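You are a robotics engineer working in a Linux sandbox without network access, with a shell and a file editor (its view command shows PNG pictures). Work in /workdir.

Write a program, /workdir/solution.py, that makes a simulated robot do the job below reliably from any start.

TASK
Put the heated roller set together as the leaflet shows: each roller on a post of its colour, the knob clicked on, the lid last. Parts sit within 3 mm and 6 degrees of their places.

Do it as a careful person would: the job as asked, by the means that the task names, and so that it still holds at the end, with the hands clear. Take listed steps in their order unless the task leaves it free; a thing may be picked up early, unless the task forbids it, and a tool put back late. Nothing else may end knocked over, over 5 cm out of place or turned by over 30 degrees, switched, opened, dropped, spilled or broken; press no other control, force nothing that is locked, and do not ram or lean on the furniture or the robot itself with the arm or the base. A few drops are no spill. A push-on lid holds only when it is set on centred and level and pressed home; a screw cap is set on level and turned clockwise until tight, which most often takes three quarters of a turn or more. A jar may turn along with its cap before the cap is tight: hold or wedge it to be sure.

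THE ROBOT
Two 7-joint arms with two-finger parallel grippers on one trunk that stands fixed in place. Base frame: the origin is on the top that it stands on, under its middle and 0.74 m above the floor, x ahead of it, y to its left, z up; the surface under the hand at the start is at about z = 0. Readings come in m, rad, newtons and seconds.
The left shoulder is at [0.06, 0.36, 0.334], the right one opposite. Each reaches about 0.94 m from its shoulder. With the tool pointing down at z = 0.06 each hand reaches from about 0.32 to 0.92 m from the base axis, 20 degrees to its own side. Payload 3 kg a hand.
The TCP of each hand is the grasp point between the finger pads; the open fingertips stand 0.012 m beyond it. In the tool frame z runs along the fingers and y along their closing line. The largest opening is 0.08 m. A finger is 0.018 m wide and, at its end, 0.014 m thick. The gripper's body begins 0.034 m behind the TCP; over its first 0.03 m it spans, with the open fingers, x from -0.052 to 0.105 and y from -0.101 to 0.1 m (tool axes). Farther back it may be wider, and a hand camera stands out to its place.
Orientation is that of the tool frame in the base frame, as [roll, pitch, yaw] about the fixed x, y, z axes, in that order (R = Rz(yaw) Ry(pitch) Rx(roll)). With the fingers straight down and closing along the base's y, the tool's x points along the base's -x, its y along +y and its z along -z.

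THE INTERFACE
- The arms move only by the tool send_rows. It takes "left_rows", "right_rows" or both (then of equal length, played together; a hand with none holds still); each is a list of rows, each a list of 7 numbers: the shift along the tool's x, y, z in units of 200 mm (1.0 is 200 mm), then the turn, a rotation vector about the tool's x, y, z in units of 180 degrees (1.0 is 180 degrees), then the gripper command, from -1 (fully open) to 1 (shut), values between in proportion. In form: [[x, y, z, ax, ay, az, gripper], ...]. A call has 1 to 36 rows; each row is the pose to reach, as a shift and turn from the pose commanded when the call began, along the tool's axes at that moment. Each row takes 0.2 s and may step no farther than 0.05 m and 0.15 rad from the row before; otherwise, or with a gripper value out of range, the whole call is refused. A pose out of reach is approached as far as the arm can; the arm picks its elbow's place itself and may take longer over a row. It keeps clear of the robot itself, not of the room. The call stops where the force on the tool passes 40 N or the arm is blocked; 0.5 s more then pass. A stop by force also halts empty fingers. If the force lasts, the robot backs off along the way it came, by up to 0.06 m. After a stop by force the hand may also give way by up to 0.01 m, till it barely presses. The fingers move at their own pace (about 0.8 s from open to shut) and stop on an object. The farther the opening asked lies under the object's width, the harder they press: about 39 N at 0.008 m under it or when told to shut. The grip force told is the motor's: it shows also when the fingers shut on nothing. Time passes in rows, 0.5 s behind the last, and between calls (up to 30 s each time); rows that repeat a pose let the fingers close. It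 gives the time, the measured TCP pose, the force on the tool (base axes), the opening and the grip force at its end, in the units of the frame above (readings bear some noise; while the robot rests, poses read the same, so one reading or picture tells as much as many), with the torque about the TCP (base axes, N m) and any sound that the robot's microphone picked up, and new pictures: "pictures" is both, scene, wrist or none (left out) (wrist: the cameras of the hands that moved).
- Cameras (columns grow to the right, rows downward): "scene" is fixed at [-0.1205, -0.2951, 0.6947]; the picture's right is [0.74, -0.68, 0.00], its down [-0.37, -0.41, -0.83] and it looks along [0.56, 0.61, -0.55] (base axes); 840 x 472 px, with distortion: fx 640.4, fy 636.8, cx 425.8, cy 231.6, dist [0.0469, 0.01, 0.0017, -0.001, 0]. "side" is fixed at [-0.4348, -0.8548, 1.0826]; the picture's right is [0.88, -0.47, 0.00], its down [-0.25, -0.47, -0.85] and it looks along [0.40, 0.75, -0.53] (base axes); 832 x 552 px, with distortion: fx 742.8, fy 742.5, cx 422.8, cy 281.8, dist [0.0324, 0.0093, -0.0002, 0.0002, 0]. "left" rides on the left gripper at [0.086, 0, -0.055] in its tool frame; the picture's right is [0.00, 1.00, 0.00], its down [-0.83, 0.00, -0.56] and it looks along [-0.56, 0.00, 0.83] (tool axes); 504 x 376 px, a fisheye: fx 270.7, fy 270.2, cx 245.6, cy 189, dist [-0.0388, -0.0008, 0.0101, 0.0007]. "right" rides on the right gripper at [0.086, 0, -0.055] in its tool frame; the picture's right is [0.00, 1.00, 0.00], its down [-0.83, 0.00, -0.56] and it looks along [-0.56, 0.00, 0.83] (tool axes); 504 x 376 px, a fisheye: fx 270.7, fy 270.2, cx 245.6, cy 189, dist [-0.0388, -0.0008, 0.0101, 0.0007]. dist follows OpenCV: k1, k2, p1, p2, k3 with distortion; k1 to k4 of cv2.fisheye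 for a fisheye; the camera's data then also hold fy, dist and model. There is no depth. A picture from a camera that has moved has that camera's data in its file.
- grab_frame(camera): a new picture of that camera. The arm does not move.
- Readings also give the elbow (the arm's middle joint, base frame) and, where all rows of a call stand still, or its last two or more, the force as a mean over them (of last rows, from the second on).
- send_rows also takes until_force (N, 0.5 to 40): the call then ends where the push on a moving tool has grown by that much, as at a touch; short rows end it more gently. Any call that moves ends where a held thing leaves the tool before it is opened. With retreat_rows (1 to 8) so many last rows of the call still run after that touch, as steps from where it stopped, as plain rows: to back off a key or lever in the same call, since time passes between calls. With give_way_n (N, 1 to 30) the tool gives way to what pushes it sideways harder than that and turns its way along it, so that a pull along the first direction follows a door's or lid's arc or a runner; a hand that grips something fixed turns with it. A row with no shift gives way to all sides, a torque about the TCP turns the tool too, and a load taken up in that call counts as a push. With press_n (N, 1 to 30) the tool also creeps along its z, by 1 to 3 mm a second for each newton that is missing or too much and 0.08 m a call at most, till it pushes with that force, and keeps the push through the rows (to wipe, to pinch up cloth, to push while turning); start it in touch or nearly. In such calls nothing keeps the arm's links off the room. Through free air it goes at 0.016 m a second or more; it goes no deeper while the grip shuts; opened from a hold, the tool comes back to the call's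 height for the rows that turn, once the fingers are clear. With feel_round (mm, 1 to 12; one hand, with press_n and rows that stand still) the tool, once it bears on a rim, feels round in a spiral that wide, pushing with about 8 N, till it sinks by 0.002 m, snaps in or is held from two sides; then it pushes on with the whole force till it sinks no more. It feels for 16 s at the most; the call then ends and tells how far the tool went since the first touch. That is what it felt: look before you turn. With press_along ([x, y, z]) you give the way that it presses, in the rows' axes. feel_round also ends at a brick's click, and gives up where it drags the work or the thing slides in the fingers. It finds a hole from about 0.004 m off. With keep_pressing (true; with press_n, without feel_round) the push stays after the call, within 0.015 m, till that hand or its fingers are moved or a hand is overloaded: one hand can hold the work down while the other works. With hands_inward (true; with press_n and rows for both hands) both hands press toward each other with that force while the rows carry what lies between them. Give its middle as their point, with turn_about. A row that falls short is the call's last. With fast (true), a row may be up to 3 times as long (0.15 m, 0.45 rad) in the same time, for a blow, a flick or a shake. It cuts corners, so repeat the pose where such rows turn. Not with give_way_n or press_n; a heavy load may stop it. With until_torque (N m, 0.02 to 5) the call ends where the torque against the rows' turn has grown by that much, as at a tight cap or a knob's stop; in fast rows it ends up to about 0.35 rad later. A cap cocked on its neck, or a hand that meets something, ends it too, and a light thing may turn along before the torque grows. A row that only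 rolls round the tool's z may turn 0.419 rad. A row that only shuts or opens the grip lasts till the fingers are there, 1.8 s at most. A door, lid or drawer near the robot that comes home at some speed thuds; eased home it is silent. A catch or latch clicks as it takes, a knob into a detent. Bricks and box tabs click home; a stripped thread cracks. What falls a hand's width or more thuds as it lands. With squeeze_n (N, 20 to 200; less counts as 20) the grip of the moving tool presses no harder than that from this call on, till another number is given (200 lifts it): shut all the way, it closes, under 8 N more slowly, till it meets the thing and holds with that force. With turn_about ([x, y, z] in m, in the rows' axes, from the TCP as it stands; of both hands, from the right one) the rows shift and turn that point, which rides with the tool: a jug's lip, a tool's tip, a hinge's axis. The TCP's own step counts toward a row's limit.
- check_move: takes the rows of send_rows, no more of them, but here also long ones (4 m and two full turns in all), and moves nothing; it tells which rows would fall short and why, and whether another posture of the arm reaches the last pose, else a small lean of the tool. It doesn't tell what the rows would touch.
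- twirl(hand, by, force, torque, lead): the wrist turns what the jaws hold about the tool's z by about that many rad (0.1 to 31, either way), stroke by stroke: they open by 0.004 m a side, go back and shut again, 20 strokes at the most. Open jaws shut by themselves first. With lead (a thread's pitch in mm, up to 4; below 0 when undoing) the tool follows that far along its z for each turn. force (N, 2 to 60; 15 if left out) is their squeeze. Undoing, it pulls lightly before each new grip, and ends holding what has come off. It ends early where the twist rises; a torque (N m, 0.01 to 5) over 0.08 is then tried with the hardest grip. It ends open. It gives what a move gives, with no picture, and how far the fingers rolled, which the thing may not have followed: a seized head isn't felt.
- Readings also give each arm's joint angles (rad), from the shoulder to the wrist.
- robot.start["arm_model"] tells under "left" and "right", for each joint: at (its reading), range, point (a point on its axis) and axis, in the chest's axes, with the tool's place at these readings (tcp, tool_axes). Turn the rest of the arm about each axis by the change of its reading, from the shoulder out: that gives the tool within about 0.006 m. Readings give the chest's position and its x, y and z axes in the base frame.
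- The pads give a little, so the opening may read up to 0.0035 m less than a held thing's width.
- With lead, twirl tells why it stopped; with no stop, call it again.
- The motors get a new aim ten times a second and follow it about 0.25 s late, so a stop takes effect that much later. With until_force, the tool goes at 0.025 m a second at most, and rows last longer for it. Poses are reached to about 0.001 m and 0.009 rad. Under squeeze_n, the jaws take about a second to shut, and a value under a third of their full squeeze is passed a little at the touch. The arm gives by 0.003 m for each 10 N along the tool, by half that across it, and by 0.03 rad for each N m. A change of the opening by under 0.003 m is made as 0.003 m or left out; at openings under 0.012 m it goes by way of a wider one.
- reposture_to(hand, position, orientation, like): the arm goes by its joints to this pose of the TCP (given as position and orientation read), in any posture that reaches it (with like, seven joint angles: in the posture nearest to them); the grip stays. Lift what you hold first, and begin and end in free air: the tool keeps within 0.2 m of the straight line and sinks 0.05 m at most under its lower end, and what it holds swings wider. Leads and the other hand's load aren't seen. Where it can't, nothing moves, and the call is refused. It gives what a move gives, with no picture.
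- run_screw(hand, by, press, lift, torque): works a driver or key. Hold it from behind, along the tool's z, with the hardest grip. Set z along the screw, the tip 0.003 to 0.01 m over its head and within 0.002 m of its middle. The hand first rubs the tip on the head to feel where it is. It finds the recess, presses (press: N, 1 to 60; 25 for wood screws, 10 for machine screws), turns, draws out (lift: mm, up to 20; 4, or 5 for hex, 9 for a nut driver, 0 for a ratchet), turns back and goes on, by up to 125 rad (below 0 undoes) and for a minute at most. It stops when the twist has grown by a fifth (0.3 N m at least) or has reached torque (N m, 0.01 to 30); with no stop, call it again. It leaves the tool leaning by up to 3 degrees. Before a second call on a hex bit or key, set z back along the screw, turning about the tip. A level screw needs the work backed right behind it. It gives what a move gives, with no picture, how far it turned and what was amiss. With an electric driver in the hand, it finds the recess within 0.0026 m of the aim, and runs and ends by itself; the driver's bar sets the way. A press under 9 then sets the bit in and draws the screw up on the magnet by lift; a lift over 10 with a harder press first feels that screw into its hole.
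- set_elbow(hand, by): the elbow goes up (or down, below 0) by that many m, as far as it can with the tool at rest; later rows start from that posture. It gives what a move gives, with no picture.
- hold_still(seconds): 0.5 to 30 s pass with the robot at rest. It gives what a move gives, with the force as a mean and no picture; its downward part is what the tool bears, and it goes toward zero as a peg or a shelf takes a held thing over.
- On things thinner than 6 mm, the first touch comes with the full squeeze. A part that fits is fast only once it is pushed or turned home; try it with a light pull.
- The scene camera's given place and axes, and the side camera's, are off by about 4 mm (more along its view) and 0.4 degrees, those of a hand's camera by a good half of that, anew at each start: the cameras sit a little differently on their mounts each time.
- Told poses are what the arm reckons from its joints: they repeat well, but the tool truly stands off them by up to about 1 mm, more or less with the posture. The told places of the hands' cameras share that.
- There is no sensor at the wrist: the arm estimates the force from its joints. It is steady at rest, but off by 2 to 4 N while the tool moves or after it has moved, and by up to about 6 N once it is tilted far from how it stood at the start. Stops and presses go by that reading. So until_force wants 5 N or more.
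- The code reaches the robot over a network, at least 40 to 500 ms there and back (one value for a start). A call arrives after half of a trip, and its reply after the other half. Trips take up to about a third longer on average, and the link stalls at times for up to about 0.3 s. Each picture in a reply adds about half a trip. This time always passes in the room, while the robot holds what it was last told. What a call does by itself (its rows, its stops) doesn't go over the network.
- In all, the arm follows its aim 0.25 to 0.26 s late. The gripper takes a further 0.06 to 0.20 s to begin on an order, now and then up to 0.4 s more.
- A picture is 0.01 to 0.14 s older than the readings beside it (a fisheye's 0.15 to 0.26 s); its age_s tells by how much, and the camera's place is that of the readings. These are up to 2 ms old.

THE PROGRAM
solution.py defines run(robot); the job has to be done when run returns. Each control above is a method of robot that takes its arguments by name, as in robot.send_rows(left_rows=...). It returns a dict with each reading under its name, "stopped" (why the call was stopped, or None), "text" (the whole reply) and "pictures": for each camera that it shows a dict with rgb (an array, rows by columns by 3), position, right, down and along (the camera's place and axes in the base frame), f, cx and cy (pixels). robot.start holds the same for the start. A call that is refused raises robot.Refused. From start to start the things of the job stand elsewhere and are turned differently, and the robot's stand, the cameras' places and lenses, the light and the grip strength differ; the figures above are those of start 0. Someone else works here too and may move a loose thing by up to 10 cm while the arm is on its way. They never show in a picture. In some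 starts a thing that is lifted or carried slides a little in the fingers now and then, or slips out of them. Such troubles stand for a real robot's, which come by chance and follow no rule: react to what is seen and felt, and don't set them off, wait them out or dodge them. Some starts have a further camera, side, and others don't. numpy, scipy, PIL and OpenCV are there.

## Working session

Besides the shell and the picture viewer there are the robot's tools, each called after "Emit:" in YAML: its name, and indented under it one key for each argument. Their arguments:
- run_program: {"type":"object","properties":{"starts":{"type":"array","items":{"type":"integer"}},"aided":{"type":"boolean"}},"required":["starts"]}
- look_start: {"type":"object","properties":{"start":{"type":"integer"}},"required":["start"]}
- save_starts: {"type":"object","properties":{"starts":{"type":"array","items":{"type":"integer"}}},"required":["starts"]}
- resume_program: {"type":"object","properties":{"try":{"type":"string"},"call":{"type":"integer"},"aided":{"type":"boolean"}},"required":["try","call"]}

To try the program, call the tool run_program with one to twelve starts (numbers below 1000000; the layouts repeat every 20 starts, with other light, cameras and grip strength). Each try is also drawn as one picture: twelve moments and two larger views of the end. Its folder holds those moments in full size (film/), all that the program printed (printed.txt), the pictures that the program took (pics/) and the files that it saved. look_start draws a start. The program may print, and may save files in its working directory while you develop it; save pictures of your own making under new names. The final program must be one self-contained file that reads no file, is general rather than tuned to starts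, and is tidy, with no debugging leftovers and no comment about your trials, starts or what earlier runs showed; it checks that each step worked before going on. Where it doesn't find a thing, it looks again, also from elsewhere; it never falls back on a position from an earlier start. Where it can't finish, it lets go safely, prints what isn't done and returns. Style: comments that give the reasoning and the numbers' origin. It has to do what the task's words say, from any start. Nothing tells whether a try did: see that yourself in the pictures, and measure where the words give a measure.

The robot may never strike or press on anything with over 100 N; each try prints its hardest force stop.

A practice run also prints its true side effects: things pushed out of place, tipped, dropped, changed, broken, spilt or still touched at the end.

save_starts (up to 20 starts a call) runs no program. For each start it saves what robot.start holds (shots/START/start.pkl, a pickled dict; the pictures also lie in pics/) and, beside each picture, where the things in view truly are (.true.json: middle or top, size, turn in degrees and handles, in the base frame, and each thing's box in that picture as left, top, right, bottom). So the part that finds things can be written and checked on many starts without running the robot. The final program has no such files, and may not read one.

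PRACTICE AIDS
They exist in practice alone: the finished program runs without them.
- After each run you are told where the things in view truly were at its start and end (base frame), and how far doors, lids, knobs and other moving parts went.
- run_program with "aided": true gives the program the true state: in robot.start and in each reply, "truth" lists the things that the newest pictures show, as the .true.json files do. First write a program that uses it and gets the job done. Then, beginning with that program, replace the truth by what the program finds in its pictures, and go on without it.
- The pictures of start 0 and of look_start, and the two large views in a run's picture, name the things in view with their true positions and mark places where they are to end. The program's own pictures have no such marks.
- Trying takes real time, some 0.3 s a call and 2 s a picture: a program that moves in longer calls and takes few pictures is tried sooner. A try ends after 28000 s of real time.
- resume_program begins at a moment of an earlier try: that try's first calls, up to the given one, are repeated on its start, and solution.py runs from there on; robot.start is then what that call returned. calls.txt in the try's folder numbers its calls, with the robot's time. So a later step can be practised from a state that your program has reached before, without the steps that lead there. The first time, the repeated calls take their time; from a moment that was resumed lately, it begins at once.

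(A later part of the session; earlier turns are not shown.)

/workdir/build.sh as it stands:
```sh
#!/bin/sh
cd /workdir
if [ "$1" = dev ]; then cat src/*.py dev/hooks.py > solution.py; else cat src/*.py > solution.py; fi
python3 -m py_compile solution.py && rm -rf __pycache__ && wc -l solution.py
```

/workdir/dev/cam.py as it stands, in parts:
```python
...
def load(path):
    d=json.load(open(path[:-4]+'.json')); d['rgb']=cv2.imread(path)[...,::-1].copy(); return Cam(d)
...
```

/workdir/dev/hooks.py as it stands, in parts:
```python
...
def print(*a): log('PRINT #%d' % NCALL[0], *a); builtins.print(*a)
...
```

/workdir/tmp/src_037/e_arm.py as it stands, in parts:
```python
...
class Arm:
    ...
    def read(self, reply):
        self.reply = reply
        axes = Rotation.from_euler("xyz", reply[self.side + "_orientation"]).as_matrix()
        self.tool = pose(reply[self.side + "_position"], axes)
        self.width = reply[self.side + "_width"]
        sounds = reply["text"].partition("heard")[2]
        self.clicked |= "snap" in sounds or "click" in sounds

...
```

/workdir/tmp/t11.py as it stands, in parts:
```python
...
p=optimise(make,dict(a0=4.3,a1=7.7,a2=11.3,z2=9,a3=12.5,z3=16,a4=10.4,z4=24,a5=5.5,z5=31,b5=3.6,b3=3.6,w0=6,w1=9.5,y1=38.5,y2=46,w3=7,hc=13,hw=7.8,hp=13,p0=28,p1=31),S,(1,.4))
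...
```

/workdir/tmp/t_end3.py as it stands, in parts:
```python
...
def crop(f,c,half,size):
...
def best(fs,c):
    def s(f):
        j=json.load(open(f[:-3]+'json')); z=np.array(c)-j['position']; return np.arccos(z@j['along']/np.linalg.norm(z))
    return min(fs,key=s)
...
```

Emit:
run_program:
  starts: [70,71,72,73,74,75,76,77,78,79,80,81]

```text
start 70: the program ran to its end; ended at 1006 s after 435 calls; force stops 0; side effects: none; picture: runs/050_start70/film.png
truly, at the start (base frame, m): large heated roller middle [0.225, 0.182, 0.043], turned -90.0 degrees; large heated roller middle [0.297, 0.251, 0.043], turned -90.0 degrees; large heated roller middle [0.441, 0.32, 0.043], turned -90.0 degrees; large heated roller middle [0.441, 0.182, 0.043], turned -90.0 degrees; medium heated roller middle [0.225, 0.32, 0.043], turned -90.0 degrees; medium heated roller middle [0.297, 0.182, 0.043], turned -90.0 degrees; medium heated roller middle [0.369, 0.251, 0.043], turned -90.0 degrees; medium heated roller middle [0.441, 0.251, 0.043], turned -90.0 degrees; small heated roller middle [0.225, 0.251, 0.043], turned -90.0 degrees; small heated roller middle [0.297, 0.32, 0.043], turned -90.0 degrees; small heated roller middle [0.369, 0.32, 0.043], turned -90.0 degrees; small heated roller middle [0.369, 0.182, 0.043], turned -90.0 degrees; claw clip middle [0.24, 0.59, 0.035], turned -90.0 degrees; claw clip middle [0.24, 0.53, 0.035], turned -90.0 degrees; claw clip middle [0.24, 0.47, 0.035], turned -90.0 degrees; claw clip middle [0.24, 0.41, 0.035], turned -90.0 degrees
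truly, at the end (base frame, m): large heated roller middle [0.465, 0.448, 0.083], turned -101.0 degrees; large heated roller middle [0.465, 0.494, 0.083], turned -104.0 degrees; large heated roller middle [0.464, 0.588, 0.083], turned -22.0 degrees; large heated roller middle [0.466, 0.541, 0.083], turned -11.0 degrees; medium heated roller middle [0.422, 0.447, 0.083], turned -54.0 degrees; medium heated roller middle [0.422, 0.494, 0.083], turned -74.0 degrees; medium heated roller middle [0.422, 0.541, 0.083], turned -105.0 degrees; medium heated roller middle [0.422, 0.588, 0.083], turned -30.0 degrees; small heated roller middle [0.384, 0.446, 0.083], turned -54.0 degrees; small heated roller middle [0.384, 0.494, 0.083], turned -76.0 degrees; small heated roller middle [0.384, 0.541, 0.083], turned -62.0 degrees; small heated roller middle [0.383, 0.588, 0.083], turned -27.0 degrees; claw clip middle [0.469, 0.4, 0.075], turned 180.0 degrees; claw clip middle [0.439, 0.4, 0.075], turned 180.0 degrees; claw clip middle [0.409, 0.4, 0.075], turned -180.0 degrees; claw clip middle [0.379, 0.4, 0.075], turned 0.0 degrees
The set is together.

start 71: the program ran to its end; ended at 917 s after 450 calls; force stops 0; side effects: none; picture: runs/050_start71/film.png
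truly, at the start (base frame, m): large heated roller middle [0.225, 0.182, 0.043], turned -90.0 degrees; large heated roller middle [0.297, 0.251, 0.043], turned -90.0 degrees; large heated roller middle [0.441, 0.32, 0.043], turned -90.0 degrees; large heated roller middle [0.441, 0.182, 0.043], turned -90.0 degrees; medium heated roller middle [0.225, 0.32, 0.043], turned -90.0 degrees; medium heated roller middle [0.297, 0.182, 0.043], turned -90.0 degrees; medium heated roller middle [0.369, 0.251, 0.043], turned -90.0 degrees; medium heated roller middle [0.441, 0.251, 0.043], turned -90.0 degrees; small heated roller middle [0.225, 0.251, 0.043], turned -90.0 degrees; small heated roller middle [0.297, 0.32, 0.043], turned -90.0 degrees; small heated roller middle [0.369, 0.32, 0.043], turned -90.0 degrees; small heated roller middle [0.369, 0.182, 0.043], turned -90.0 degrees; claw clip middle [0.24, 0.59, 0.035], turned -90.0 degrees; claw clip middle [0.24, 0.53, 0.035], turned -90.0 degrees; claw clip middle [0.24, 0.47, 0.035], turned -90.0 degrees; claw clip middle [0.24, 0.41, 0.035], turned -90.0 degrees
truly, at the end (base frame, m): large heated roller middle [0.465, 0.448, 0.083], turned -95.0 degrees; large heated roller middle [0.466, 0.494, 0.083], turned -106.0 degrees; large heated roller middle [0.465, 0.541, 0.083], turned -21.0 degrees; large heated roller middle [0.465, 0.588, 0.083], turned -6.0 degrees; medium heated roller middle [0.422, 0.448, 0.083], turned -78.0 degrees; medium heated roller middle [0.422, 0.495, 0.083], turned -2.0 degrees; medium heated roller middle [0.422, 0.542, 0.083], turned -15.0 degrees; medium heated roller middle [0.422, 0.588, 0.083], turned -34.0 degrees; small heated roller middle [0.384, 0.447, 0.083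], turned -52.0 degrees; small heated roller middle [0.384, 0.494, 0.083], turned -79.0 degrees; small heated roller middle [0.384, 0.541, 0.083], turned -59.0 degrees; small heated roller middle [0.383, 0.588, 0.083], turned -30.0 degrees; claw clip middle [0.469, 0.4, 0.075], turned 180.0 degrees; claw clip middle [0.439, 0.4, 0.075], turned 180.0 degrees; claw clip middle [0.409, 0.4, 0.075], turned -180.0 degrees; claw clip middle [0.379, 0.4, 0.075], turned 0.0 degrees
The set is together.

start 72: the program ran to its end; ended at 1095 s after 473 calls; force stops 0; side effects: none; picture: runs/050_start72/film.png
truly, at the start (base frame, m): large heated roller middle [0.225, 0.182, 0.043], turned -90.0 degrees; large heated roller middle [0.297, 0.251, 0.043], turned -90.0 degrees; large heated roller middle [0.441, 0.32, 0.043], turned -90.0 degrees; large heated roller middle [0.441, 0.182, 0.043], turned -90.0 degrees; medium heated roller middle [0.225, 0.32, 0.043], turned -90.0 degrees; medium heated roller middle [0.297, 0.182, 0.043], turned -90.0 degrees; medium heated roller middle [0.369, 0.251, 0.043], turned -90.0 degrees; medium heated roller middle [0.441, 0.251, 0.043], turned -90.0 degrees; small heated roller middle [0.225, 0.251, 0.043], turned -90.0 degrees; small heated roller middle [0.297, 0.32, 0.043], turned -90.0 degrees; small heated roller middle [0.369, 0.32, 0.043], turned -90.0 degrees; small heated roller middle [0.369, 0.182, 0.043], turned -90.0 degrees; claw clip middle [0.24, 0.59, 0.035], turned -90.0 degrees; claw clip middle [0.24, 0.53, 0.035], turned -90.0 degrees; claw clip middle [0.24, 0.47, 0.035], turned -90.0 degrees; claw clip middle [0.24, 0.41, 0.035], turned -90.0 degrees
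truly, at the end (base frame, m): large heated roller middle [0.465, 0.447, 0.083], turned -99.0 degrees; large heated roller middle [0.466, 0.494, 0.083], turned -109.0 degrees; large heated roller middle [0.465, 0.587, 0.083], turned -20.0 degrees; large heated roller middle [0.465, 0.541, 0.083], turned -12.0 degrees; medium heated roller middle [0.423, 0.447, 0.083], turned -81.0 degrees; medium heated roller middle [0.423, 0.494, 0.083], turned -19.0 degrees; medium heated roller middle [0.422, 0.541, 0.083], turned -38.0 degrees; medium heated roller middle [0.423, 0.588, 0.083], turned -24.0 degrees; small heated roller middle [0.384, 0.447, 0.083], turned -55.0 degrees; small heated roller middle [0.384, 0.494, 0.083], turned -77.0 degrees; small heated roller middle [0.385, 0.54, 0.083], turned -60.0 degrees; small heated roller middle [0.384, 0.587, 0.083], turned -32.0 degrees; claw clip middle [0.469, 0.4, 0.075], turned 180.0 degrees; claw clip middle [0.439, 0.4, 0.075], turned 180.0 degrees; claw clip middle [0.409, 0.4, 0.075], turned 180.0 degrees; claw clip middle [0.379, 0.4, 0.075], turned 180.0 degrees
Setback: the hand met something beside the knob
The set is together.

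start 73: the program ran to its end; ended at 954 s after 438 calls; force stops 0; side effects: none; picture: runs/050_start73/film.png
truly, at the start (base frame, m): large heated roller middle [0.225, 0.182, 0.043], turned -90.0 degrees; large heated roller middle [0.297, 0.251, 0.043], turned -90.0 degrees; large heated roller middle [0.441, 0.32, 0.043], turned -90.0 degrees; large heated roller middle [0.441, 0.182, 0.043], turned -90.0 degrees; medium heated roller middle [0.225, 0.32, 0.043], turned -90.0 degrees; medium heated roller middle [0.297, 0.182, 0.043], turned -90.0 degrees; medium heated roller middle [0.369, 0.251, 0.043], turned -90.0 degrees; medium heated roller middle [0.441, 0.251, 0.043], turned -90.0 degrees; small heated roller middle [0.225, 0.251, 0.043], turned -90.0 degrees; small heated roller middle [0.297, 0.32, 0.043], turned -90.0 degrees; small heated roller middle [0.369, 0.32, 0.043], turned -90.0 degrees; small heated roller middle [0.369, 0.182, 0.043], turned -90.0 degrees; claw clip middle [0.24, 0.59, 0.035], turned -90.0 degrees; claw clip middle [0.24, 0.53, 0.035], turned -90.0 degrees; claw clip middle [0.24, 0.47, 0.035], turned -90.0 degrees; claw clip middle [0.24, 0.41, 0.035], turned -90.0 degrees
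truly, at the end (base frame, m): large heated roller middle [0.465, 0.448, 0.083], turned -100.0 degrees; large heated roller middle [0.465, 0.494, 0.083], turned -111.0 degrees; large heated roller middle [0.465, 0.589, 0.083], turned -21.0 degrees; large heated roller middle [0.465, 0.541, 0.083], turned 2.0 degrees; medium heated roller middle [0.422, 0.447, 0.083], turned -78.0 degrees; medium heated roller middle [0.422, 0.495, 0.083], turned -8.0 degrees; medium heated roller middle [0.421, 0.541, 0.083], turned -12.0 degrees; medium heated roller middle [0.422, 0.588, 0.083], turned -23.0 degrees; small heated roller middle [0.384, 0.447, 0.083], turned -61.0 degrees; small heated roller middle [0.384, 0.494, 0.083], turned -77.0 degrees; small heated roller middle [0.384, 0.541, 0.083], turned -67.0 degrees; small heated roller middle [0.384, 0.588, 0.083], turned -33.0 degrees; claw clip middle [0.469, 0.4, 0.075], turned 180.0 degrees; claw clip middle [0.439, 0.4, 0.075], turned -180.0 degrees; claw clip middle [0.409, 0.4, 0.075], turned -180.0 degrees; claw clip middle [0.38, 0.4, 0.075], turned 0.0 degrees
The set is together.

start 74: the program ran to its end; ended at 1038 s after 457 calls; force stops 0; side effects: none; picture: runs/050_start74/film.png
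truly, at the start (base frame, m): large heated roller middle [0.225, 0.182, 0.043], turned -90.0 degrees; large heated roller middle [0.297, 0.251, 0.043], turned -90.0 degrees; large heated roller middle [0.441, 0.32, 0.043], turned -90.0 degrees; large heated roller middle [0.441, 0.182, 0.043], turned -90.0 degrees; medium heated roller middle [0.225, 0.32, 0.043], turned -90.0 degrees; medium heated roller middle [0.297, 0.182, 0.043], turned -90.0 degrees; medium heated roller middle [0.369, 0.251, 0.043], turned -90.0 degrees; medium heated roller middle [0.441, 0.251, 0.043], turned -90.0 degrees; small heated roller middle [0.225, 0.251, 0.043], turned -90.0 degrees; small heated roller middle [0.297, 0.32, 0.043], turned -90.0 degrees; small heated roller middle [0.369, 0.32, 0.043], turned -90.0 degrees; small heated roller middle [0.369, 0.182, 0.043], turned -90.0 degrees; claw clip middle [0.24, 0.59, 0.035], turned -90.0 degrees; claw clip middle [0.24, 0.53, 0.035], turned -90.0 degrees; claw clip middle [0.24, 0.47, 0.035], turned -90.0 degrees; claw clip middle [0.24, 0.41, 0.035], turned -90.0 degrees
truly, at the end (base frame, m): large heated roller middle [0.465, 0.448, 0.083], turned -80.0 degrees; large heated roller middle [0.465, 0.494, 0.083], turned -138.0 degrees; large heated roller middle [0.465, 0.588, 0.083], turned -24.0 degrees; large heated roller middle [0.465, 0.541, 0.083], turned 0.0 degrees; medium heated roller middle [0.422, 0.447, 0.083], turned -78.0 degrees; medium heated roller middle [0.422, 0.495, 0.083], turned 0.0 degrees; medium heated roller middle [0.422, 0.54, 0.083], turned -117.0 degrees; medium heated roller middle [0.422, 0.588, 0.083], turned -35.0 degrees; small heated roller middle [0.384, 0.447, 0.083],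 turned -54.0 degrees; small heated roller middle [0.384, 0.494, 0.083], turned -81.0 degrees; small heated roller middle [0.384, 0.541, 0.083], turned -72.0 degrees; small heated roller middle [0.384, 0.588, 0.083], turned -22.0 degrees; claw clip middle [0.469, 0.4, 0.075], turned 180.0 degrees; claw clip middle [0.439, 0.4, 0.075], turned -180.0 degrees; claw clip middle [0.409, 0.4, 0.075], turned -180.0 degrees; claw clip middle [0.379, 0.4, 0.075], turned 0.0 degrees
Setback: the purple roller isn't where it was
The set is together.

start 75: the program ran to its end; ended at 916 s after 437 calls; force stops 0; side effects: none; picture: runs/050_start75/film.png
truly, at the start (base frame, m): large heated roller middle [0.225, 0.182, 0.043], turned -90.0 degrees; large heated roller middle [0.297, 0.251, 0.043], turned -90.0 degrees; large heated roller middle [0.441, 0.32, 0.043], turned -90.0 degrees; large heated roller middle [0.441, 0.182, 0.043], turned -90.0 degrees; medium heated roller middle [0.225, 0.32, 0.043], turned -90.0 degrees; medium heated roller middle [0.297, 0.182, 0.043], turned -90.0 degrees; medium heated roller middle [0.369, 0.251, 0.043], turned -90.0 degrees; medium heated roller middle [0.441, 0.251, 0.043], turned -90.0 degrees; small heated roller middle [0.225, 0.251, 0.043], turned -90.0 degrees; small heated roller middle [0.297, 0.32, 0.043], turned -90.0 degrees; small heated roller middle [0.369, 0.32, 0.043], turned -90.0 degrees; small heated roller middle [0.369, 0.182, 0.043], turned -90.0 degrees; claw clip middle [0.24, 0.59, 0.035], turned -90.0 degrees; claw clip middle [0.24, 0.53, 0.035], turned -90.0 degrees; claw clip middle [0.24, 0.47, 0.035], turned -90.0 degrees; claw clip middle [0.24, 0.41, 0.035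], turned -90.0 degrees
truly, at the end (base frame, m): large heated roller middle [0.465, 0.448, 0.083], turned -102.0 degrees; large heated roller middle [0.465, 0.494, 0.083], turned -106.0 degrees; large heated roller middle [0.465, 0.541, 0.083], turned -19.0 degrees; large heated roller middle [0.465, 0.588, 0.083], turned -8.0 degrees; medium heated roller middle [0.423, 0.447, 0.083], turned -76.0 degrees; medium heated roller middle [0.423, 0.494, 0.083], turned -1.0 degrees; medium heated roller middle [0.422, 0.541, 0.083], turned -24.0 degrees; medium heated roller middle [0.422, 0.588, 0.083], turned -37.0 degrees; small heated roller middle [0.384, 0.447, 0.083], turned -48.0 degrees; small heated roller middle [0.384, 0.494, 0.083], turned -70.0 degrees; small heated roller middle [0.384, 0.541, 0.083], turned -65.0 degrees; small heated roller middle [0.383, 0.588, 0.083], turned -30.0 degrees; claw clip middle [0.469, 0.4, 0.075], turned 180.0 degrees; claw clip middle [0.44, 0.4, 0.075], turned 180.0 degrees; claw clip middle [0.409, 0.4, 0.075], turned -180.0 degrees; claw clip middle [0.379, 0.4, 0.075], turned 0.0 degrees
The set is together.

start 76: the program ran to its end; ended at 1368 s after 592 calls; force stops 0; side effects: none; picture: runs/050_start76/film.png
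truly, at the start (base frame, m): large heated roller middle [0.225, 0.182, 0.043], turned -90.0 degrees; large heated roller middle [0.297, 0.251, 0.043], turned -90.0 degrees; large heated roller middle [0.441, 0.32, 0.043], turned -90.0 degrees; large heated roller middle [0.441, 0.182, 0.043], turned -90.0 degrees; medium heated roller middle [0.225, 0.32, 0.043], turned -90.0 degrees; medium heated roller middle [0.297, 0.182, 0.043], turned -90.0 degrees; medium heated roller middle [0.369, 0.251, 0.043], turned -90.0 degrees; medium heated roller middle [0.441, 0.251, 0.043], turned -90.0 degrees; small heated roller middle [0.225, 0.251, 0.043], turned -90.0 degrees; small heated roller middle [0.297, 0.32, 0.043], turned -90.0 degrees; small heated roller middle [0.369, 0.32, 0.043], turned -90.0 degrees; small heated roller middle [0.369, 0.182, 0.043], turned -90.0 degrees; claw clip middle [0.24, 0.59, 0.035], turned -90.0 degrees; claw clip middle [0.24, 0.53, 0.035], turned -90.0 degrees; claw clip middle [0.24, 0.47, 0.035], turned -90.0 degrees; claw clip middle [0.24, 0.41, 0.035], turned -90.0 degrees
truly, at the end (base frame, m): large heated roller middle [0.466, 0.448, 0.083], turned -90.0 degrees; large heated roller middle [0.466, 0.494, 0.083], turned -117.0 degrees; large heated roller middle [0.465, 0.54, 0.083], turned -26.0 degrees; large heated roller middle [0.465, 0.587, 0.083], turned 1.0 degrees; medium heated roller middle [0.422, 0.446, 0.083], turned -82.0 degrees; medium heated roller middle [0.422, 0.493, 0.083], turned 0.0 degrees; medium heated roller middle [0.422, 0.542, 0.083], turned -5.0 degrees; medium heated roller middle [0.422, 0.588, 0.083], turned -33.0 degrees; small heated roller middle [0.384, 0.447, 0.083], turned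 -49.0 degrees; small heated roller middle [0.384, 0.494, 0.083], turned -75.0 degrees; small heated roller middle [0.384, 0.541, 0.083], turned -55.0 degrees; small heated roller middle [0.384, 0.588, 0.083], turned -43.0 degrees; claw clip middle [0.469, 0.4, 0.075], turned -180.0 degrees; claw clip middle [0.44, 0.4, 0.075], turned -180.0 degrees; claw clip middle [0.41, 0.4, 0.075], turned -180.0 degrees; claw clip middle [0.38, 0.4, 0.075], turned 0.0 degrees
Setback: the purple roller isn't where it was
Setback: the part slipped out of the fingers
Setback: the part slipped out of the fingers
Setback: the part slipped out of the fingers
The set is together.

start 77: the program ran to its end; ended at 952 s after 438 calls; force stops 0; side effects: none; picture: runs/050_start77/film.png
truly, at the start (base frame, m): large heated roller middle [0.225, 0.182, 0.043], turned -90.0 degrees; large heated roller middle [0.297, 0.251, 0.043], turned -90.0 degrees; large heated roller middle [0.441, 0.32, 0.043], turned -90.0 degrees; large heated roller middle [0.441, 0.182, 0.043], turned -90.0 degrees; medium heated roller middle [0.225, 0.32, 0.043], turned -90.0 degrees; medium heated roller middle [0.297, 0.182, 0.043], turned -90.0 degrees; medium heated roller middle [0.369, 0.251, 0.043], turned -90.0 degrees; medium heated roller middle [0.441, 0.251, 0.043], turned -90.0 degrees; small heated roller middle [0.225, 0.251, 0.043], turned -90.0 degrees; small heated roller middle [0.297, 0.32, 0.043], turned -90.0 degrees; small heated roller middle [0.369, 0.32, 0.043], turned -90.0 degrees; small heated roller middle [0.369, 0.182, 0.043], turned -90.0 degrees; claw clip middle [0.24, 0.59, 0.035], turned -90.0 degrees; claw clip middle [0.24, 0.53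, 0.035], turned -90.0 degrees; claw clip middle [0.24, 0.47, 0.035], turned -90.0 degrees; claw clip middle [0.24, 0.41, 0.035], turned -90.0 degrees
truly, at the end (base frame, m): large heated roller middle [0.465, 0.447, 0.083], turned -96.0 degrees; large heated roller middle [0.466, 0.493, 0.083], turned -119.0 degrees; large heated roller middle [0.465, 0.541, 0.083], turned -24.0 degrees; large heated roller middle [0.465, 0.588, 0.083], turned -6.0 degrees; medium heated roller middle [0.423, 0.447, 0.083], turned -80.0 degrees; medium heated roller middle [0.423, 0.493, 0.083], turned -93.0 degrees; medium heated roller middle [0.422, 0.541, 0.083], turned -13.0 degrees; medium heated roller middle [0.423, 0.588, 0.083], turned -37.0 degrees; small heated roller middle [0.384, 0.447, 0.083], turned -59.0 degrees; small heated roller middle [0.384, 0.494, 0.083], turned -76.0 degrees; small heated roller middle [0.384, 0.54, 0.083], turned -68.0 degrees; small heated roller middle [0.385, 0.588, 0.083], turned -28.0 degrees; claw clip middle [0.469, 0.4, 0.075], turned -180.0 degrees; claw clip middle [0.44, 0.4, 0.075], turned 180.0 degrees; claw clip middle [0.41, 0.4, 0.075], turned 180.0 degrees; claw clip middle [0.379, 0.4, 0.075], turned -180.0 degrees
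The set is together.

start 78: the program ran to its end; ended at 914 s after 441 calls; force stops 1, the hardest at 52 N; side effects: none; picture: runs/050_start78/film.png
truly, at the start (base frame, m): large heated roller middle [0.225, 0.182, 0.043], turned -90.0 degrees; large heated roller middle [0.297, 0.251, 0.043], turned -90.0 degrees; large heated roller middle [0.441, 0.32, 0.043], turned -90.0 degrees; large heated roller middle [0.441, 0.182, 0.043], turned -90.0 degrees; medium heated roller middle [0.225, 0.32, 0.043], turned -90.0 degrees; medium heated roller middle [0.297, 0.182, 0.043], turned -90.0 degrees; medium heated roller middle [0.369, 0.251, 0.043], turned -90.0 degrees; medium heated roller middle [0.441, 0.251, 0.043], turned -90.0 degrees; small heated roller middle [0.225, 0.251, 0.043], turned -90.0 degrees; small heated roller middle [0.297, 0.32, 0.043], turned -90.0 degrees; small heated roller middle [0.369, 0.32, 0.043], turned -90.0 degrees; small heated roller middle [0.369, 0.182, 0.043], turned -90.0 degrees; claw clip middle [0.24, 0.59, 0.035], turned -90.0 degrees; claw clip middle [0.24, 0.53, 0.035], turned -90.0 degrees; claw clip middle [0.24, 0.47, 0.035], turned -90.0 degrees; claw clip middle [0.24, 0.41, 0.035], turned -90.0 degrees
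truly, at the end (base frame, m): large heated roller middle [0.465, 0.447, 0.083], turned -98.0 degrees; large heated roller middle [0.466, 0.494, 0.083], turned -108.0 degrees; large heated roller middle [0.466, 0.588, 0.083], turned -25.0 degrees; large heated roller middle [0.465, 0.541, 0.083], turned 3.0 degrees; medium heated roller middle [0.423, 0.447, 0.083], turned -77.0 degrees; medium heated roller middle [0.423, 0.494, 0.083], turned -93.0 degrees; medium heated roller middle [0.422, 0.541, 0.083], turned -13.0 degrees; medium heated roller middle [0.423, 0.588, 0.083], turned -34.0 degrees; small heated roller middle [0.384, 0.447, 0.083], turned -52.0 degrees; small heated roller middle [0.384, 0.494, 0.083], turned -81.0 degrees; small heated roller middle [0.384, 0.54, 0.083], turned -71.0 degrees; small heated roller middle [0.384, 0.588, 0.083], turned -43.0 degrees; claw clip middle [0.469, 0.4, 0.075], turned 179.0 degrees; claw clip middle [0.439, 0.4, 0.075], turned 180.0 degrees; claw clip middle [0.409, 0.4, 0.075], turned -180.0 degrees; claw clip middle [0.38, 0.4, 0.075], turned 0.0 degrees
The set is together.

start 79: the program ran to its end; ended at 1073 s after 516 calls; force stops 0; side effects: none; picture: runs/050_start79/film.png
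truly, at the start (base frame, m): large heated roller middle [0.225, 0.182, 0.043], turned -90.0 degrees; large heated roller middle [0.297, 0.251, 0.043], turned -90.0 degrees; large heated roller middle [0.441, 0.32, 0.043], turned -90.0 degrees; large heated roller middle [0.441, 0.182, 0.043], turned -90.0 degrees; medium heated roller middle [0.225, 0.32, 0.043], turned -90.0 degrees; medium heated roller middle [0.297, 0.182, 0.043], turned -90.0 degrees; medium heated roller middle [0.369, 0.251, 0.043], turned -90.0 degrees; medium heated roller middle [0.441, 0.251, 0.043], turned -90.0 degrees; small heated roller middle [0.225, 0.251, 0.043], turned -90.0 degrees; small heated roller middle [0.297, 0.32, 0.043], turned -90.0 degrees; small heated roller middle [0.369, 0.32, 0.043], turned -90.0 degrees; small heated roller middle [0.369, 0.182, 0.043], turned -90.0 degrees; claw clip middle [0.24, 0.59, 0.035], turned -90.0 degrees; claw clip middle [0.24, 0.53, 0.035], turned -90.0 degrees; claw clip middle [0.24, 0.47, 0.035], turned -90.0 degrees; claw clip middle [0.24, 0.41, 0.035], turned -90.0 degrees
truly, at the end (base frame, m): large heated roller middle [0.465, 0.448, 0.083], turned -82.0 degrees; large heated roller middle [0.466, 0.494, 0.083], turned -116.0 degrees; large heated roller middle [0.465, 0.588, 0.083], turned -26.0 degrees; large heated roller middle [0.465, 0.541, 0.083], turned -13.0 degrees; medium heated roller middle [0.423, 0.447, 0.083], turned 12.0 degrees; medium heated roller middle [0.422, 0.494, 0.083], turned 178.0 degrees; medium heated roller middle [0.422, 0.541, 0.083], turned -107.0 degrees; medium heated roller middle [0.422, 0.588, 0.083], turned -29.0 degrees; small heated roller middle [0.384, 0.447, 0.083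], turned -62.0 degrees; small heated roller middle [0.384, 0.494, 0.083], turned -48.0 degrees; small heated roller middle [0.384, 0.541, 0.083], turned -74.0 degrees; small heated roller middle [0.385, 0.588, 0.083], turned -48.0 degrees; claw clip middle [0.469, 0.4, 0.075], turned 180.0 degrees; claw clip middle [0.44, 0.4, 0.075], turned -180.0 degrees; claw clip middle [0.41, 0.4, 0.075], turned -180.0 degrees; claw clip middle [0.38, 0.4, 0.075], turned 0.0 degrees
Setback: the part slipped out of the fingers
Setback: the part slipped out of the fingers
The set is together.

start 80: the program ran to its end; ended at 1278 s after 543 calls; force stops 0; side effects: none; picture: runs/050_start80/film.png
truly, at the start (base frame, m): large heated roller middle [0.225, 0.182, 0.043], turned -90.0 degrees; large heated roller middle [0.297, 0.251, 0.043], turned -90.0 degrees; large heated roller middle [0.441, 0.32, 0.043], turned -90.0 degrees; large heated roller middle [0.441, 0.182, 0.043], turned -90.0 degrees; medium heated roller middle [0.225, 0.32, 0.043], turned -90.0 degrees; medium heated roller middle [0.297, 0.182, 0.043], turned -90.0 degrees; medium heated roller middle [0.369, 0.251, 0.043], turned -90.0 degrees; medium heated roller middle [0.441, 0.251, 0.043], turned -90.0 degrees; small heated roller middle [0.225, 0.251, 0.043], turned -90.0 degrees; small heated roller middle [0.297, 0.32, 0.043], turned -90.0 degrees; small heated roller middle [0.369, 0.32, 0.043], turned -90.0 degrees; small heated roller middle [0.369, 0.182, 0.043], turned -90.0 degrees; claw clip middle [0.24, 0.59, 0.035], turned -90.0 degrees; claw clip middle [0.24, 0.53, 0.035], turned -90.0 degrees; claw clip middle [0.24, 0.47, 0.035], turned -90.0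 degrees; claw clip middle [0.24, 0.41, 0.035], turned -90.0 degrees
truly, at the end (base frame, m): large heated roller middle [0.466, 0.494, 0.083], turned -86.0 degrees; large heated roller middle [0.465, 0.447, 0.083], turned -74.0 degrees; large heated roller middle [0.465, 0.587, 0.083], turned -26.0 degrees; large heated roller middle [0.465, 0.541, 0.083], turned -12.0 degrees; medium heated roller middle [0.422, 0.494, 0.083], turned -78.0 degrees; medium heated roller middle [0.423, 0.541, 0.083], turned 170.0 degrees; medium heated roller middle [0.422, 0.448, 0.083], turned -99.0 degrees; medium heated roller middle [0.423, 0.588, 0.083], turned -33.0 degrees; small heated roller middle [0.384, 0.447, 0.083], turned -58.0 degrees; small heated roller middle [0.384, 0.493, 0.083], turned -78.0 degrees; small heated roller middle [0.384, 0.541, 0.083], turned -69.0 degrees; small heated roller middle [0.384, 0.588, 0.083], turned -35.0 degrees; claw clip middle [0.469, 0.4, 0.075], turned -180.0 degrees; claw clip middle [0.44, 0.4, 0.075], turned 179.0 degrees; claw clip middle [0.409, 0.4, 0.075], turned 180.0 degrees; claw clip middle [0.38, 0.4, 0.075], turned 0.0 degrees
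Setback: the purple roller isn't where it was
Setback: the part slipped out of the fingers
The set is together.

start 81: the program ran to its end; ended at 1414 s after 584 calls; force stops 0; side effects: none; picture: runs/050_start81/film.png
truly, at the start (base frame, m): large heated roller middle [0.225, 0.182, 0.043], turned -90.0 degrees; large heated roller middle [0.297, 0.251, 0.043], turned -90.0 degrees; large heated roller middle [0.441, 0.32, 0.043], turned -90.0 degrees; large heated roller middle [0.441, 0.182, 0.043], turned -90.0 degrees; medium heated roller middle [0.225, 0.32, 0.043], turned -90.0 degrees; medium heated roller middle [0.297, 0.182, 0.043], turned -90.0 degrees; medium heated roller middle [0.369, 0.251, 0.043], turned -90.0 degrees; medium heated roller middle [0.441, 0.251, 0.043], turned -90.0 degrees; small heated roller middle [0.225, 0.251, 0.043], turned -90.0 degrees; small heated roller middle [0.297, 0.32, 0.043], turned -90.0 degrees; small heated roller middle [0.369, 0.32, 0.043], turned -90.0 degrees; small heated roller middle [0.369, 0.182, 0.043], turned -90.0 degrees; claw clip middle [0.24, 0.59, 0.035], turned -90.0 degrees; claw clip middle [0.24, 0.53, 0.035], turned -90.0 degrees; claw clip middle [0.24, 0.47, 0.035], turned -90.0 degrees; claw clip middle [0.24, 0.41, 0.035], turned -90.0 degrees
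truly, at the end (base frame, m): large heated roller middle [0.465, 0.447, 0.083], turned -100.0 degrees; large heated roller middle [0.466, 0.494, 0.083], turned -125.0 degrees; large heated roller middle [0.465, 0.541, 0.083], turned -32.0 degrees; large heated roller middle [0.465, 0.588, 0.083], turned -1.0 degrees; medium heated roller middle [0.422, 0.447, 0.083], turned -47.0 degrees; medium heated roller middle [0.422, 0.495, 0.083], turned -98.0 degrees; medium heated roller middle [0.422, 0.541, 0.083], turned -15.0 degrees; medium heated roller middle [0.422, 0.588, 0.083], turned -23.0 degrees; small heated roller middle [0.384, 0.447, 0.083], turned -49.0 degrees; small heated roller middle [0.384, 0.494, 0.083], turned -79.0 degrees; small heated roller middle [0.385, 0.541, 0.083], turned -67.0 degrees; small heated roller middle [0.384, 0.588, 0.083], turned -86.0 degrees; claw clip middle [0.469, 0.4, 0.075], turned -180.0 degrees; claw clip middle [0.44, 0.4, 0.075], turned 179.0 degrees; claw clip middle [0.41, 0.4, 0.075], turned 180.0 degrees; claw clip middle [0.38, 0.4, 0.075], turned 180.0 degrees
Setback: the part slipped out of the fingers
Setback: the part slipped out of the fingers
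Setback: the part slipped out of the fingers
Setback: the tin isn't where it was
The set is together.
```

```bash
cd /workdir; cat > tmp/durs.py <<'EOF'
import sys
C=[l.split() for l in open('runs/%s/calls.txt'%sys.argv[1])]
t=0; out=''
for c in C:
    d=float(c[1])-t; t=float(c[1])
    if int(c[0])<int(sys.argv[2]): continue
    if c[3]=='check_move': out+='\n#%s:'%c[0]
    elif c[3]=='reposture_to': out+=' R'
    else: out+=' %.1f'%d
print(out)
EOF
python3 tmp/durs.py 050_start78 35; python3 tmp/durs.py 050_start72 335 | head -12; python3 tmp/t_meas.py 050_start{70..81}; cat > solution.py <<'EOF'
def run(robot):
    print("\n".join(l for l in robot.start["text"].splitlines() if not l.startswith(("right", "chest"))))
EOF
```

```text
#35: 3.2 R
#38: 1.8 1.0 0.8 1.2 3.0 1.7 1.9 3.4 0.9 0.8 0.9 7.1 1.0 1.6 0.8
#54: 4.7 1.0 0.8 1.0 3.0 1.8 1.8 4.2 0.9 0.8 0.9 7.3 1.0 1.4 0.8
#70: 4.3 1.0 0.8 1.1 3.0 1.0 1.9 3.8 0.9 0.7 1.0 7.1 1.0 1.4 0.8
#86: 5.1 1.0 0.8 1.0 3.0 1.2 1.9 4.6 0.9 0.8 0.9 7.3 1.0 1.4 0.8
#102: 3.2 1.2 0.8 1.1 3.0 1.2 1.8 4.2 0.9 0.8 0.9 7.3 1.0 1.4 0.8
#118: 4.6 1.0 0.8 1.1 3.0 1.0 1.8 4.2 0.9 0.8 0.9 7.1 1.5 1.4 0.8
#134: 5.4 1.0 0.8 1.1 3.0 1.0 1.9 4.6 0.9 0.8 0.9 7.2 1.6 1.5 0.8
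#150: 3.5 1.0 0.8 1.1 3.0 1.2 1.8 3.4 0.9 0.8 0.9 7.2 1.0 1.6 0.8
#166: 3.8 1.0 0.8 1.0 3.0 1.0 1.9 5.4 0.8 0.8 1.0 7.3 1.2 1.4 0.8
#182: 3.9 1.5 0.8 1.0 3.0 0.9 1.9 3.4 0.9 0.8 0.9 7.2 1.0 1.6 0.8
#198: 3.5 1.1 0.8 1.0 3.0 1.0 1.9 2.8 0.8 0.8 1.0 7.3 1.5 1.4 0.8
#214: 3.8 1.0 0.9 0.9 3.0 1.0 1.9 3.2 0.8 0.8 1.0 7.2 1.0 1.6 0.8
#230: 3.4 1.0 0.8 1.0 3.4 1.0 1.9 4.1 1.3 0.9 1.0 4.2 1.5 1.6 0.8
#246: 3.5 1.1 0.9 1.0 3.8 1.0 1.9 5.3 1.9 2.2 1.5 1.4 0.8
#260: 1.1 1.6 1.0 0.8 1.0 3.6 1.0 1.8 2.6 1.1 0.8 1.0 4.1 1.2 1.4 0.8
#277: 0.9 4.1 1.3 0.7 1.0 3.8 1.0 1.5 4.6 1.5 2.1 1.0 1.6 0.8
#292: 1.0 2.1 1.0 0.8 1.0 3.2 1.2 1.8 2.6 1.1 0.8 1.0 4.1 0.9 1.4 0.8
#309: 2.4 1.3 0.8 0.9 4.4 1.2 1.5 3.5 1.4 2.0 1.0 1.4 0.8
#323: 1.3 3.8 1.0 0.8 0.9 3.6 1.0 1.9 4.0 1.0 0.8 1.0 4.2 1.0 1.6 0.8
#340: 5.1 0.9 0.9 0.9 5.4 1.2 1.6 3.0 1.1 0.8 0.9 2.9 1.5 1.6 0.8 1.0 1.3 0.9 2.2 2.5 1.4 1.4 0.7
#364: 0.9 2.6 1.5 0.8 1.0 4.8 1.5 2.6 5.4 2.6 2.3 1.0 1.6 0.8
#379: 1.2 1.3 1.0 0.8 1.0 4.8 1.5 1.9 3.0 1.2 0.8 1.0 2.8 1.0 1.6 0.8 1.0 3.6 0.8 0.8 3.1 0.8 0.8 3.2 0.7 0.9 3.1 0.8 0.8
#409: 5.5 1.3 1.3 0.8 0.9 3.0 1.4 1.9 5.2 0.9 0.8 0.9 7.8 1.5 1.0 1.5 0.8 3.6 0.8 0.8 3.2 0.7 0.8 3.2 0.8 0.8 3.1 0.8 0.8
#439: 2.4 R
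 0.9
#336: 5.2 1.2 1.0 1.1 5.5
#342: 1.9 5.7 1.0 R 1.1 2.5 0.9 1.0 3.4 0.9 0.9 3.4 1.0 0.9 3.4 1.0 0.9 17.4 0.9 1.0 3.8 0.9 1.0 4.0 0.9 0.9 3.9 1.0 0.9
#372: 5.7 3.3 1.3 0.9 1.1 5.0 1.8 2.1 5.6 2.1 2.3 1.5 1.8 1.0
#387: 1.8 5.6 1.3 1.0 1.1 5.6 1.1 1.8 2.8 1.3 0.9 1.2 3.0 1.8 1.8 1.1 2.0 1.3 1.2 2.4 2.8 1.6 0.9
#411: 1.3 5.3 1.1 1.0 1.2 4.9 1.7 2.0 3.2 1.4 1.0 1.2 3.1 1.5 1.6 1.0 1.2 3.5 1.0 0.9 3.4 1.0 1.1 3.3 1.0 0.9 3.4 0.9 1.0
#441: 5.7 1.4 1.5 0.9 1.2 3.2 1.3 2.1 5.2 0.9 1.0 1.2 7.9 1.4 1.2 1.8 1.0 3.9 0.9 1.0 3.3 1.0 1.0 3.3 0.9 1.0 3.3 1.0 1.0
#471: 2.5 R
_start70 | knob 0.4mm 1.3deg (1.00) | tin 0.4mm 2.5deg (0.81) | lid 0.6mm 1.4deg (1.26)
_start71 | knob 0.2mm 0.8deg (1.04) | tin 0.5mm 3.1deg (0.93) | lid 0.3mm 2.0deg (1.27)
_start72 | knob 0.3mm 1.1deg (1.00) | tin 0.6mm 3.1deg (0.78) | lid 0.6mm 1.3deg (1.28)
_start73 | knob 0.4mm 1.4deg (1.00) | tin 0.7mm 1.6deg (0.92) | lid 0.3mm 1.1deg (1.23)
_start74 | knob 0.5mm 0.9deg (1.00) | tin 0.6mm 1.7deg (0.91) | lid 0.1mm 3.8deg (1.25)
_start75 | knob 0.5mm 1.0deg (1.03) | tin 0.2mm 2.6deg (0.91) | lid 0.4mm 3.1deg (1.29)
_start76 | knob 0.2mm 1.5deg (1.02) | tin 1.1mm 0.6deg (0.88) | lid 0.7mm 1.6deg (1.29)
_start77 | knob 0.4mm 1.5deg (1.02) | tin 0.3mm 1.3deg (0.82) | lid 0.9mm 1.1deg (1.27)
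_start78 | knob 0.5mm 0.9deg (1.03) | tin 0.8mm 0.7deg (0.83) | lid 0.6mm 1.3deg (1.26)
_start79 | knob 0.4mm 0.5deg (1.05) | tin 0.8mm 1.3deg (0.87) | lid 0.8mm 1.8deg (1.27)
_start80 | knob 0.5mm 0.5deg (1.01) | tin 0.7mm 2.2deg (0.91) | lid 0.5mm 1.7deg (1.26)
_start81 | knob 0.4mm 1.3deg (0.98) | tin 0.4mm 3.5deg (0.88) | lid 0.8mm 1.5deg (1.28)
```

Emit:
resume_program:
  try: "050_start78"
  call: 361

```text
start 78: the program ran to its end; ended at 765 s after 0 calls; force stops 1, the hardest at 52 N; side effects: none; picture: runs/051_start78/film.png
truly, at the start (base frame, m): large heated roller middle [0.225, 0.182, 0.043], turned -90.0 degrees; large heated roller middle [0.297, 0.251, 0.043], turned -90.0 degrees; large heated roller middle [0.441, 0.32, 0.043], turned -90.0 degrees; large heated roller middle [0.441, 0.182, 0.043], turned -90.0 degrees; medium heated roller middle [0.225, 0.32, 0.043], turned -90.0 degrees; medium heated roller middle [0.297, 0.182, 0.043], turned -90.0 degrees; medium heated roller middle [0.369, 0.251, 0.043], turned -90.0 degrees; medium heated roller middle [0.441, 0.251, 0.043], turned -90.0 degrees; small heated roller middle [0.225, 0.251, 0.043], turned -90.0 degrees; small heated roller middle [0.297, 0.32, 0.043], turned -90.0 degrees; small heated roller middle [0.369, 0.32, 0.043], turned -90.0 degrees; small heated roller middle [0.369, 0.182, 0.043], turned -90.0 degrees; claw clip middle [0.24, 0.59, 0.035], turned -90.0 degrees; claw clip middle [0.24, 0.53, 0.035], turned -90.0 degrees; claw clip middle [0.24, 0.47, 0.035], turned -90.0 degrees; claw clip middle [0.24, 0.41, 0.035], turned -90.0 degrees
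truly, at the end (base frame, m): large heated roller middle [0.465, 0.447, 0.083], turned -98.0 degrees; large heated roller middle [0.466, 0.494, 0.083], turned -108.0 degrees; large heated roller middle [0.466, 0.588, 0.083], turned -25.0 degrees; large heated roller middle [0.465, 0.541, 0.083], turned 3.0 degrees; medium heated roller middle [0.423, 0.447, 0.083], turned -77.0 degrees; medium heated roller middle [0.423, 0.494, 0.083], turned -93.0 degrees; medium heated roller middle [0.422, 0.541, 0.083], turned -13.0 degrees; medium heated roller middle [0.423, 0.588, 0.083], turned -34.0 degrees; small heated roller middle [0.384, 0.447, 0.083], turned -52.0 degrees; small heated roller middle [0.384, 0.494, 0.083], turned -81.0 degrees; small heated roller middle [0.384, 0.54, 0.083], turned -71.0 degrees; small heated roller middle [0.384, 0.588, 0.083], turned -43.0 degrees; claw clip middle [0.469, 0.4, 0.075], turned 179.0 degrees; claw clip middle [0.439, 0.4, 0.075], turned 180.0 degrees; claw clip middle [0.409, 0.4, 0.075], turned -180.0 degrees; claw clip middle [0.38, 0.4, 0.075], turned 0.0 degrees
clock: 765.4
left_position: [0.3279, 0.5755, 0.0806]
left_orientation: [-3.136, 0.002, 3.138]
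left_contact_force: [1.3, 0.3, 0.0]
left_ft_torque: [0.02, 0.18, 0.26]
left_width: 0.0002
left_grasp_force: 0.1
left_joint angles: [-0.56, 0.044, -0.108, 2.89, 0.047, 0.211, -0.717]
left_elbow: [0.136, 0.418, 0.6459]
left joints allow a turn about the tool's z of: [2.967, -2.793]
heard: snap
stops so far: 1, the hardest at 52 N
stopped in row 5 (left hand): the force on the tool passed its limit at 52 N (the readings are from after the stop); the commanded pose is now the measured one
```

Emit:
resume_program:
  try: "050_start72"
  call: 341

```text
start 72: the program ran to its end; ended at 802 s after 0 calls; force stops 0; side effects: rs knob is still touched; picture: runs/052_start72/film.png
truly, at the start (base frame, m): large heated roller middle [0.225, 0.182, 0.043], turned -90.0 degrees; large heated roller middle [0.297, 0.251, 0.043], turned -90.0 degrees; large heated roller middle [0.441, 0.32, 0.043], turned -90.0 degrees; large heated roller middle [0.441, 0.182, 0.043], turned -90.0 degrees; medium heated roller middle [0.225, 0.32, 0.043], turned -90.0 degrees; medium heated roller middle [0.297, 0.182, 0.043], turned -90.0 degrees; medium heated roller middle [0.369, 0.251, 0.043], turned -90.0 degrees; medium heated roller middle [0.441, 0.251, 0.043], turned -90.0 degrees; small heated roller middle [0.225, 0.251, 0.043], turned -90.0 degrees; small heated roller middle [0.297, 0.32, 0.043], turned -90.0 degrees; small heated roller middle [0.369, 0.32, 0.043], turned -90.0 degrees; small heated roller middle [0.369, 0.182, 0.043], turned -90.0 degrees; claw clip middle [0.24, 0.59, 0.035], turned -90.0 degrees; claw clip middle [0.24, 0.53, 0.035], turned -90.0 degrees; claw clip middle [0.24, 0.47, 0.035], turned -90.0 degrees; claw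 clip middle [0.24, 0.41, 0.035], turned -90.0 degrees
truly, at the end (base frame, m): large heated roller middle [0.465, 0.447, 0.083], turned -99.0 degrees; large heated roller middle [0.465, 0.494, 0.083], turned -109.0 degrees; large heated roller middle [0.465, 0.587, 0.083], turned -20.0 degrees; large heated roller middle [0.465, 0.541, 0.083], turned -12.0 degrees; medium heated roller middle [0.423, 0.447, 0.083], turned -81.0 degrees; medium heated roller middle [0.423, 0.494, 0.083], turned -19.0 degrees; medium heated roller middle [0.422, 0.541, 0.083], turned -38.0 degrees; medium heated roller middle [0.423, 0.588, 0.083], turned -24.0 degrees; small heated roller middle [0.384, 0.447, 0.083], turned -55.0 degrees; small heated roller middle [0.384, 0.494, 0.083], turned -77.0 degrees; small heated roller middle [0.385, 0.54, 0.083], turned -60.0 degrees; small heated roller middle [0.384, 0.587, 0.083], turned -32.0 degrees; claw clip middle [0.469, 0.4, 0.075], turned 180.0 degrees; claw clip middle [0.439, 0.4, 0.075], turned 180.0 degrees; claw clip middle [0.409, 0.4, 0.075], turned 180.0 degrees; claw clip middle [0.379, 0.4, 0.075], turned 180.0 degrees
clock: 802.0
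left_position: [0.2196, 0.7657, 0.041]
left_orientation: [-3.138, 0.171, -2.932]
left_contact_force: [1.6, -1.1, 3.4]
left_ft_torque: [0.13, 0.21, 0.15]
left_width: 0.0357
left_grasp_force: 0.2
left_joint angles: [-0.667, 0.394, -0.412, 2.522, 1.126, 0.314, -1.922]
left_elbow: [0.19, 0.5038, 0.5972]
left joints allow a turn about the tool's z of: [3.491, -4.014]
stopped in row 23 (left hand): the force on the tool changed by as much as was asked; the commanded pose now lies on the row's line, as far along as the tool got
```

```bash
cd /workdir; python3 - <<'EOF'
import sys; sys.argv=['x']
src=open('tmp/t_end3.py').read().split('tiles=[]')[0]; exec(src)
fs=sorted(glob.glob('/workdir/runs/050_start72/pics/*_left.png'),key=lambda f:int(f.split('/')[-1].split('_')[0]))
P=[json.load(open(f[:-3]+'json'))['position'] for f in fs]
idx=[i for i,p in enumerate(P) if p[1]>0.7 and p[0]<0.2]
print([(i,fs[i][-12:],P[i]) for i in idx])
c=[.22,.765,.028]
sel=[best(fs[1:5],c),fs[idx[0]],best(fs[idx[0]+1:idx[0]+5],c),fs[idx[1]]]
ims=[crop(f,c,.06,320) for f in sel]
for im in ims: cv2.drawMarker(im,(160,160),(0,0,255),cv2.MARKER_CROSS,14,1)
cv2.imwrite('tmp/a.png',np.hstack(ims))
EOF
./build.sh
```

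```text
[(66, '386_left.png', [0.1276, 0.7469, 0.1428]), (77, '440_left.png', [0.1338, 0.7265, 0.1348])]
1473 solution.py
```

View /workdir/tmp/a.png

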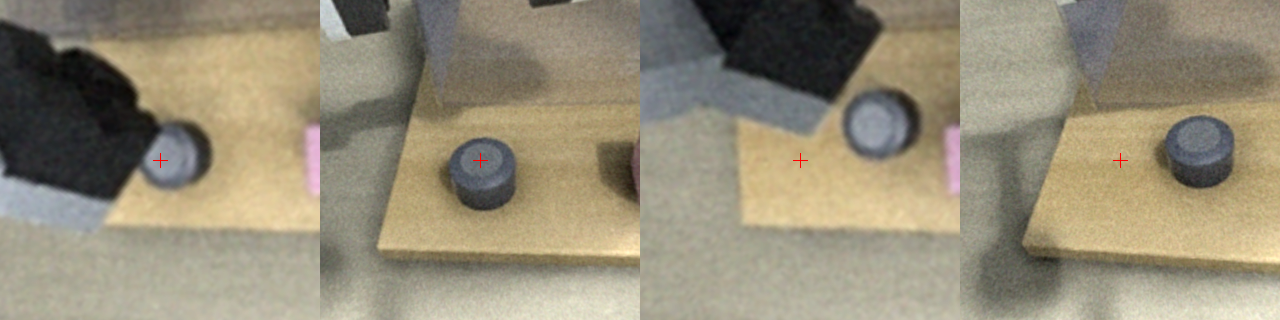

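```bash
cd /workdir; python3 tmp/t_end3.py 050_start{70..75}; cp tmp/a.png tmp/end_a.png; python3 tmp/t_end3.py 050_start{76..81}; cp tmp/a.png tmp/end_b.png; cmp solution.py runs/050_start81/solution.py && cmp solution.py runs/037_start58/solution.py && echo "solution.py = the version tried 24 times"; grep -c "def run" solution.py; grep -nE "^(import|from) " solution.py; cat runs/037_start*/printed.txt runs/050_start*/printed.txt | sort | uniq -c; grep -l slipped runs/037_start*/printed.txt runs/050_start*/printed.txt | wc -l
```

```text
solution.py = the version tried 24 times
1
9:import itertools
10:from operator import itemgetter
12:import cv2
13:import numpy as np
14:from scipy.spatial import ConvexHull
15:from scipy.spatial.transform import Rotation
      1 Setback: the hand met something beside the knob
     20 Setback: the part slipped out of the fingers
      4 Setback: the purple roller isn't where it was
      1 Setback: the tin isn't where it was
     24 The set is together.
10
```

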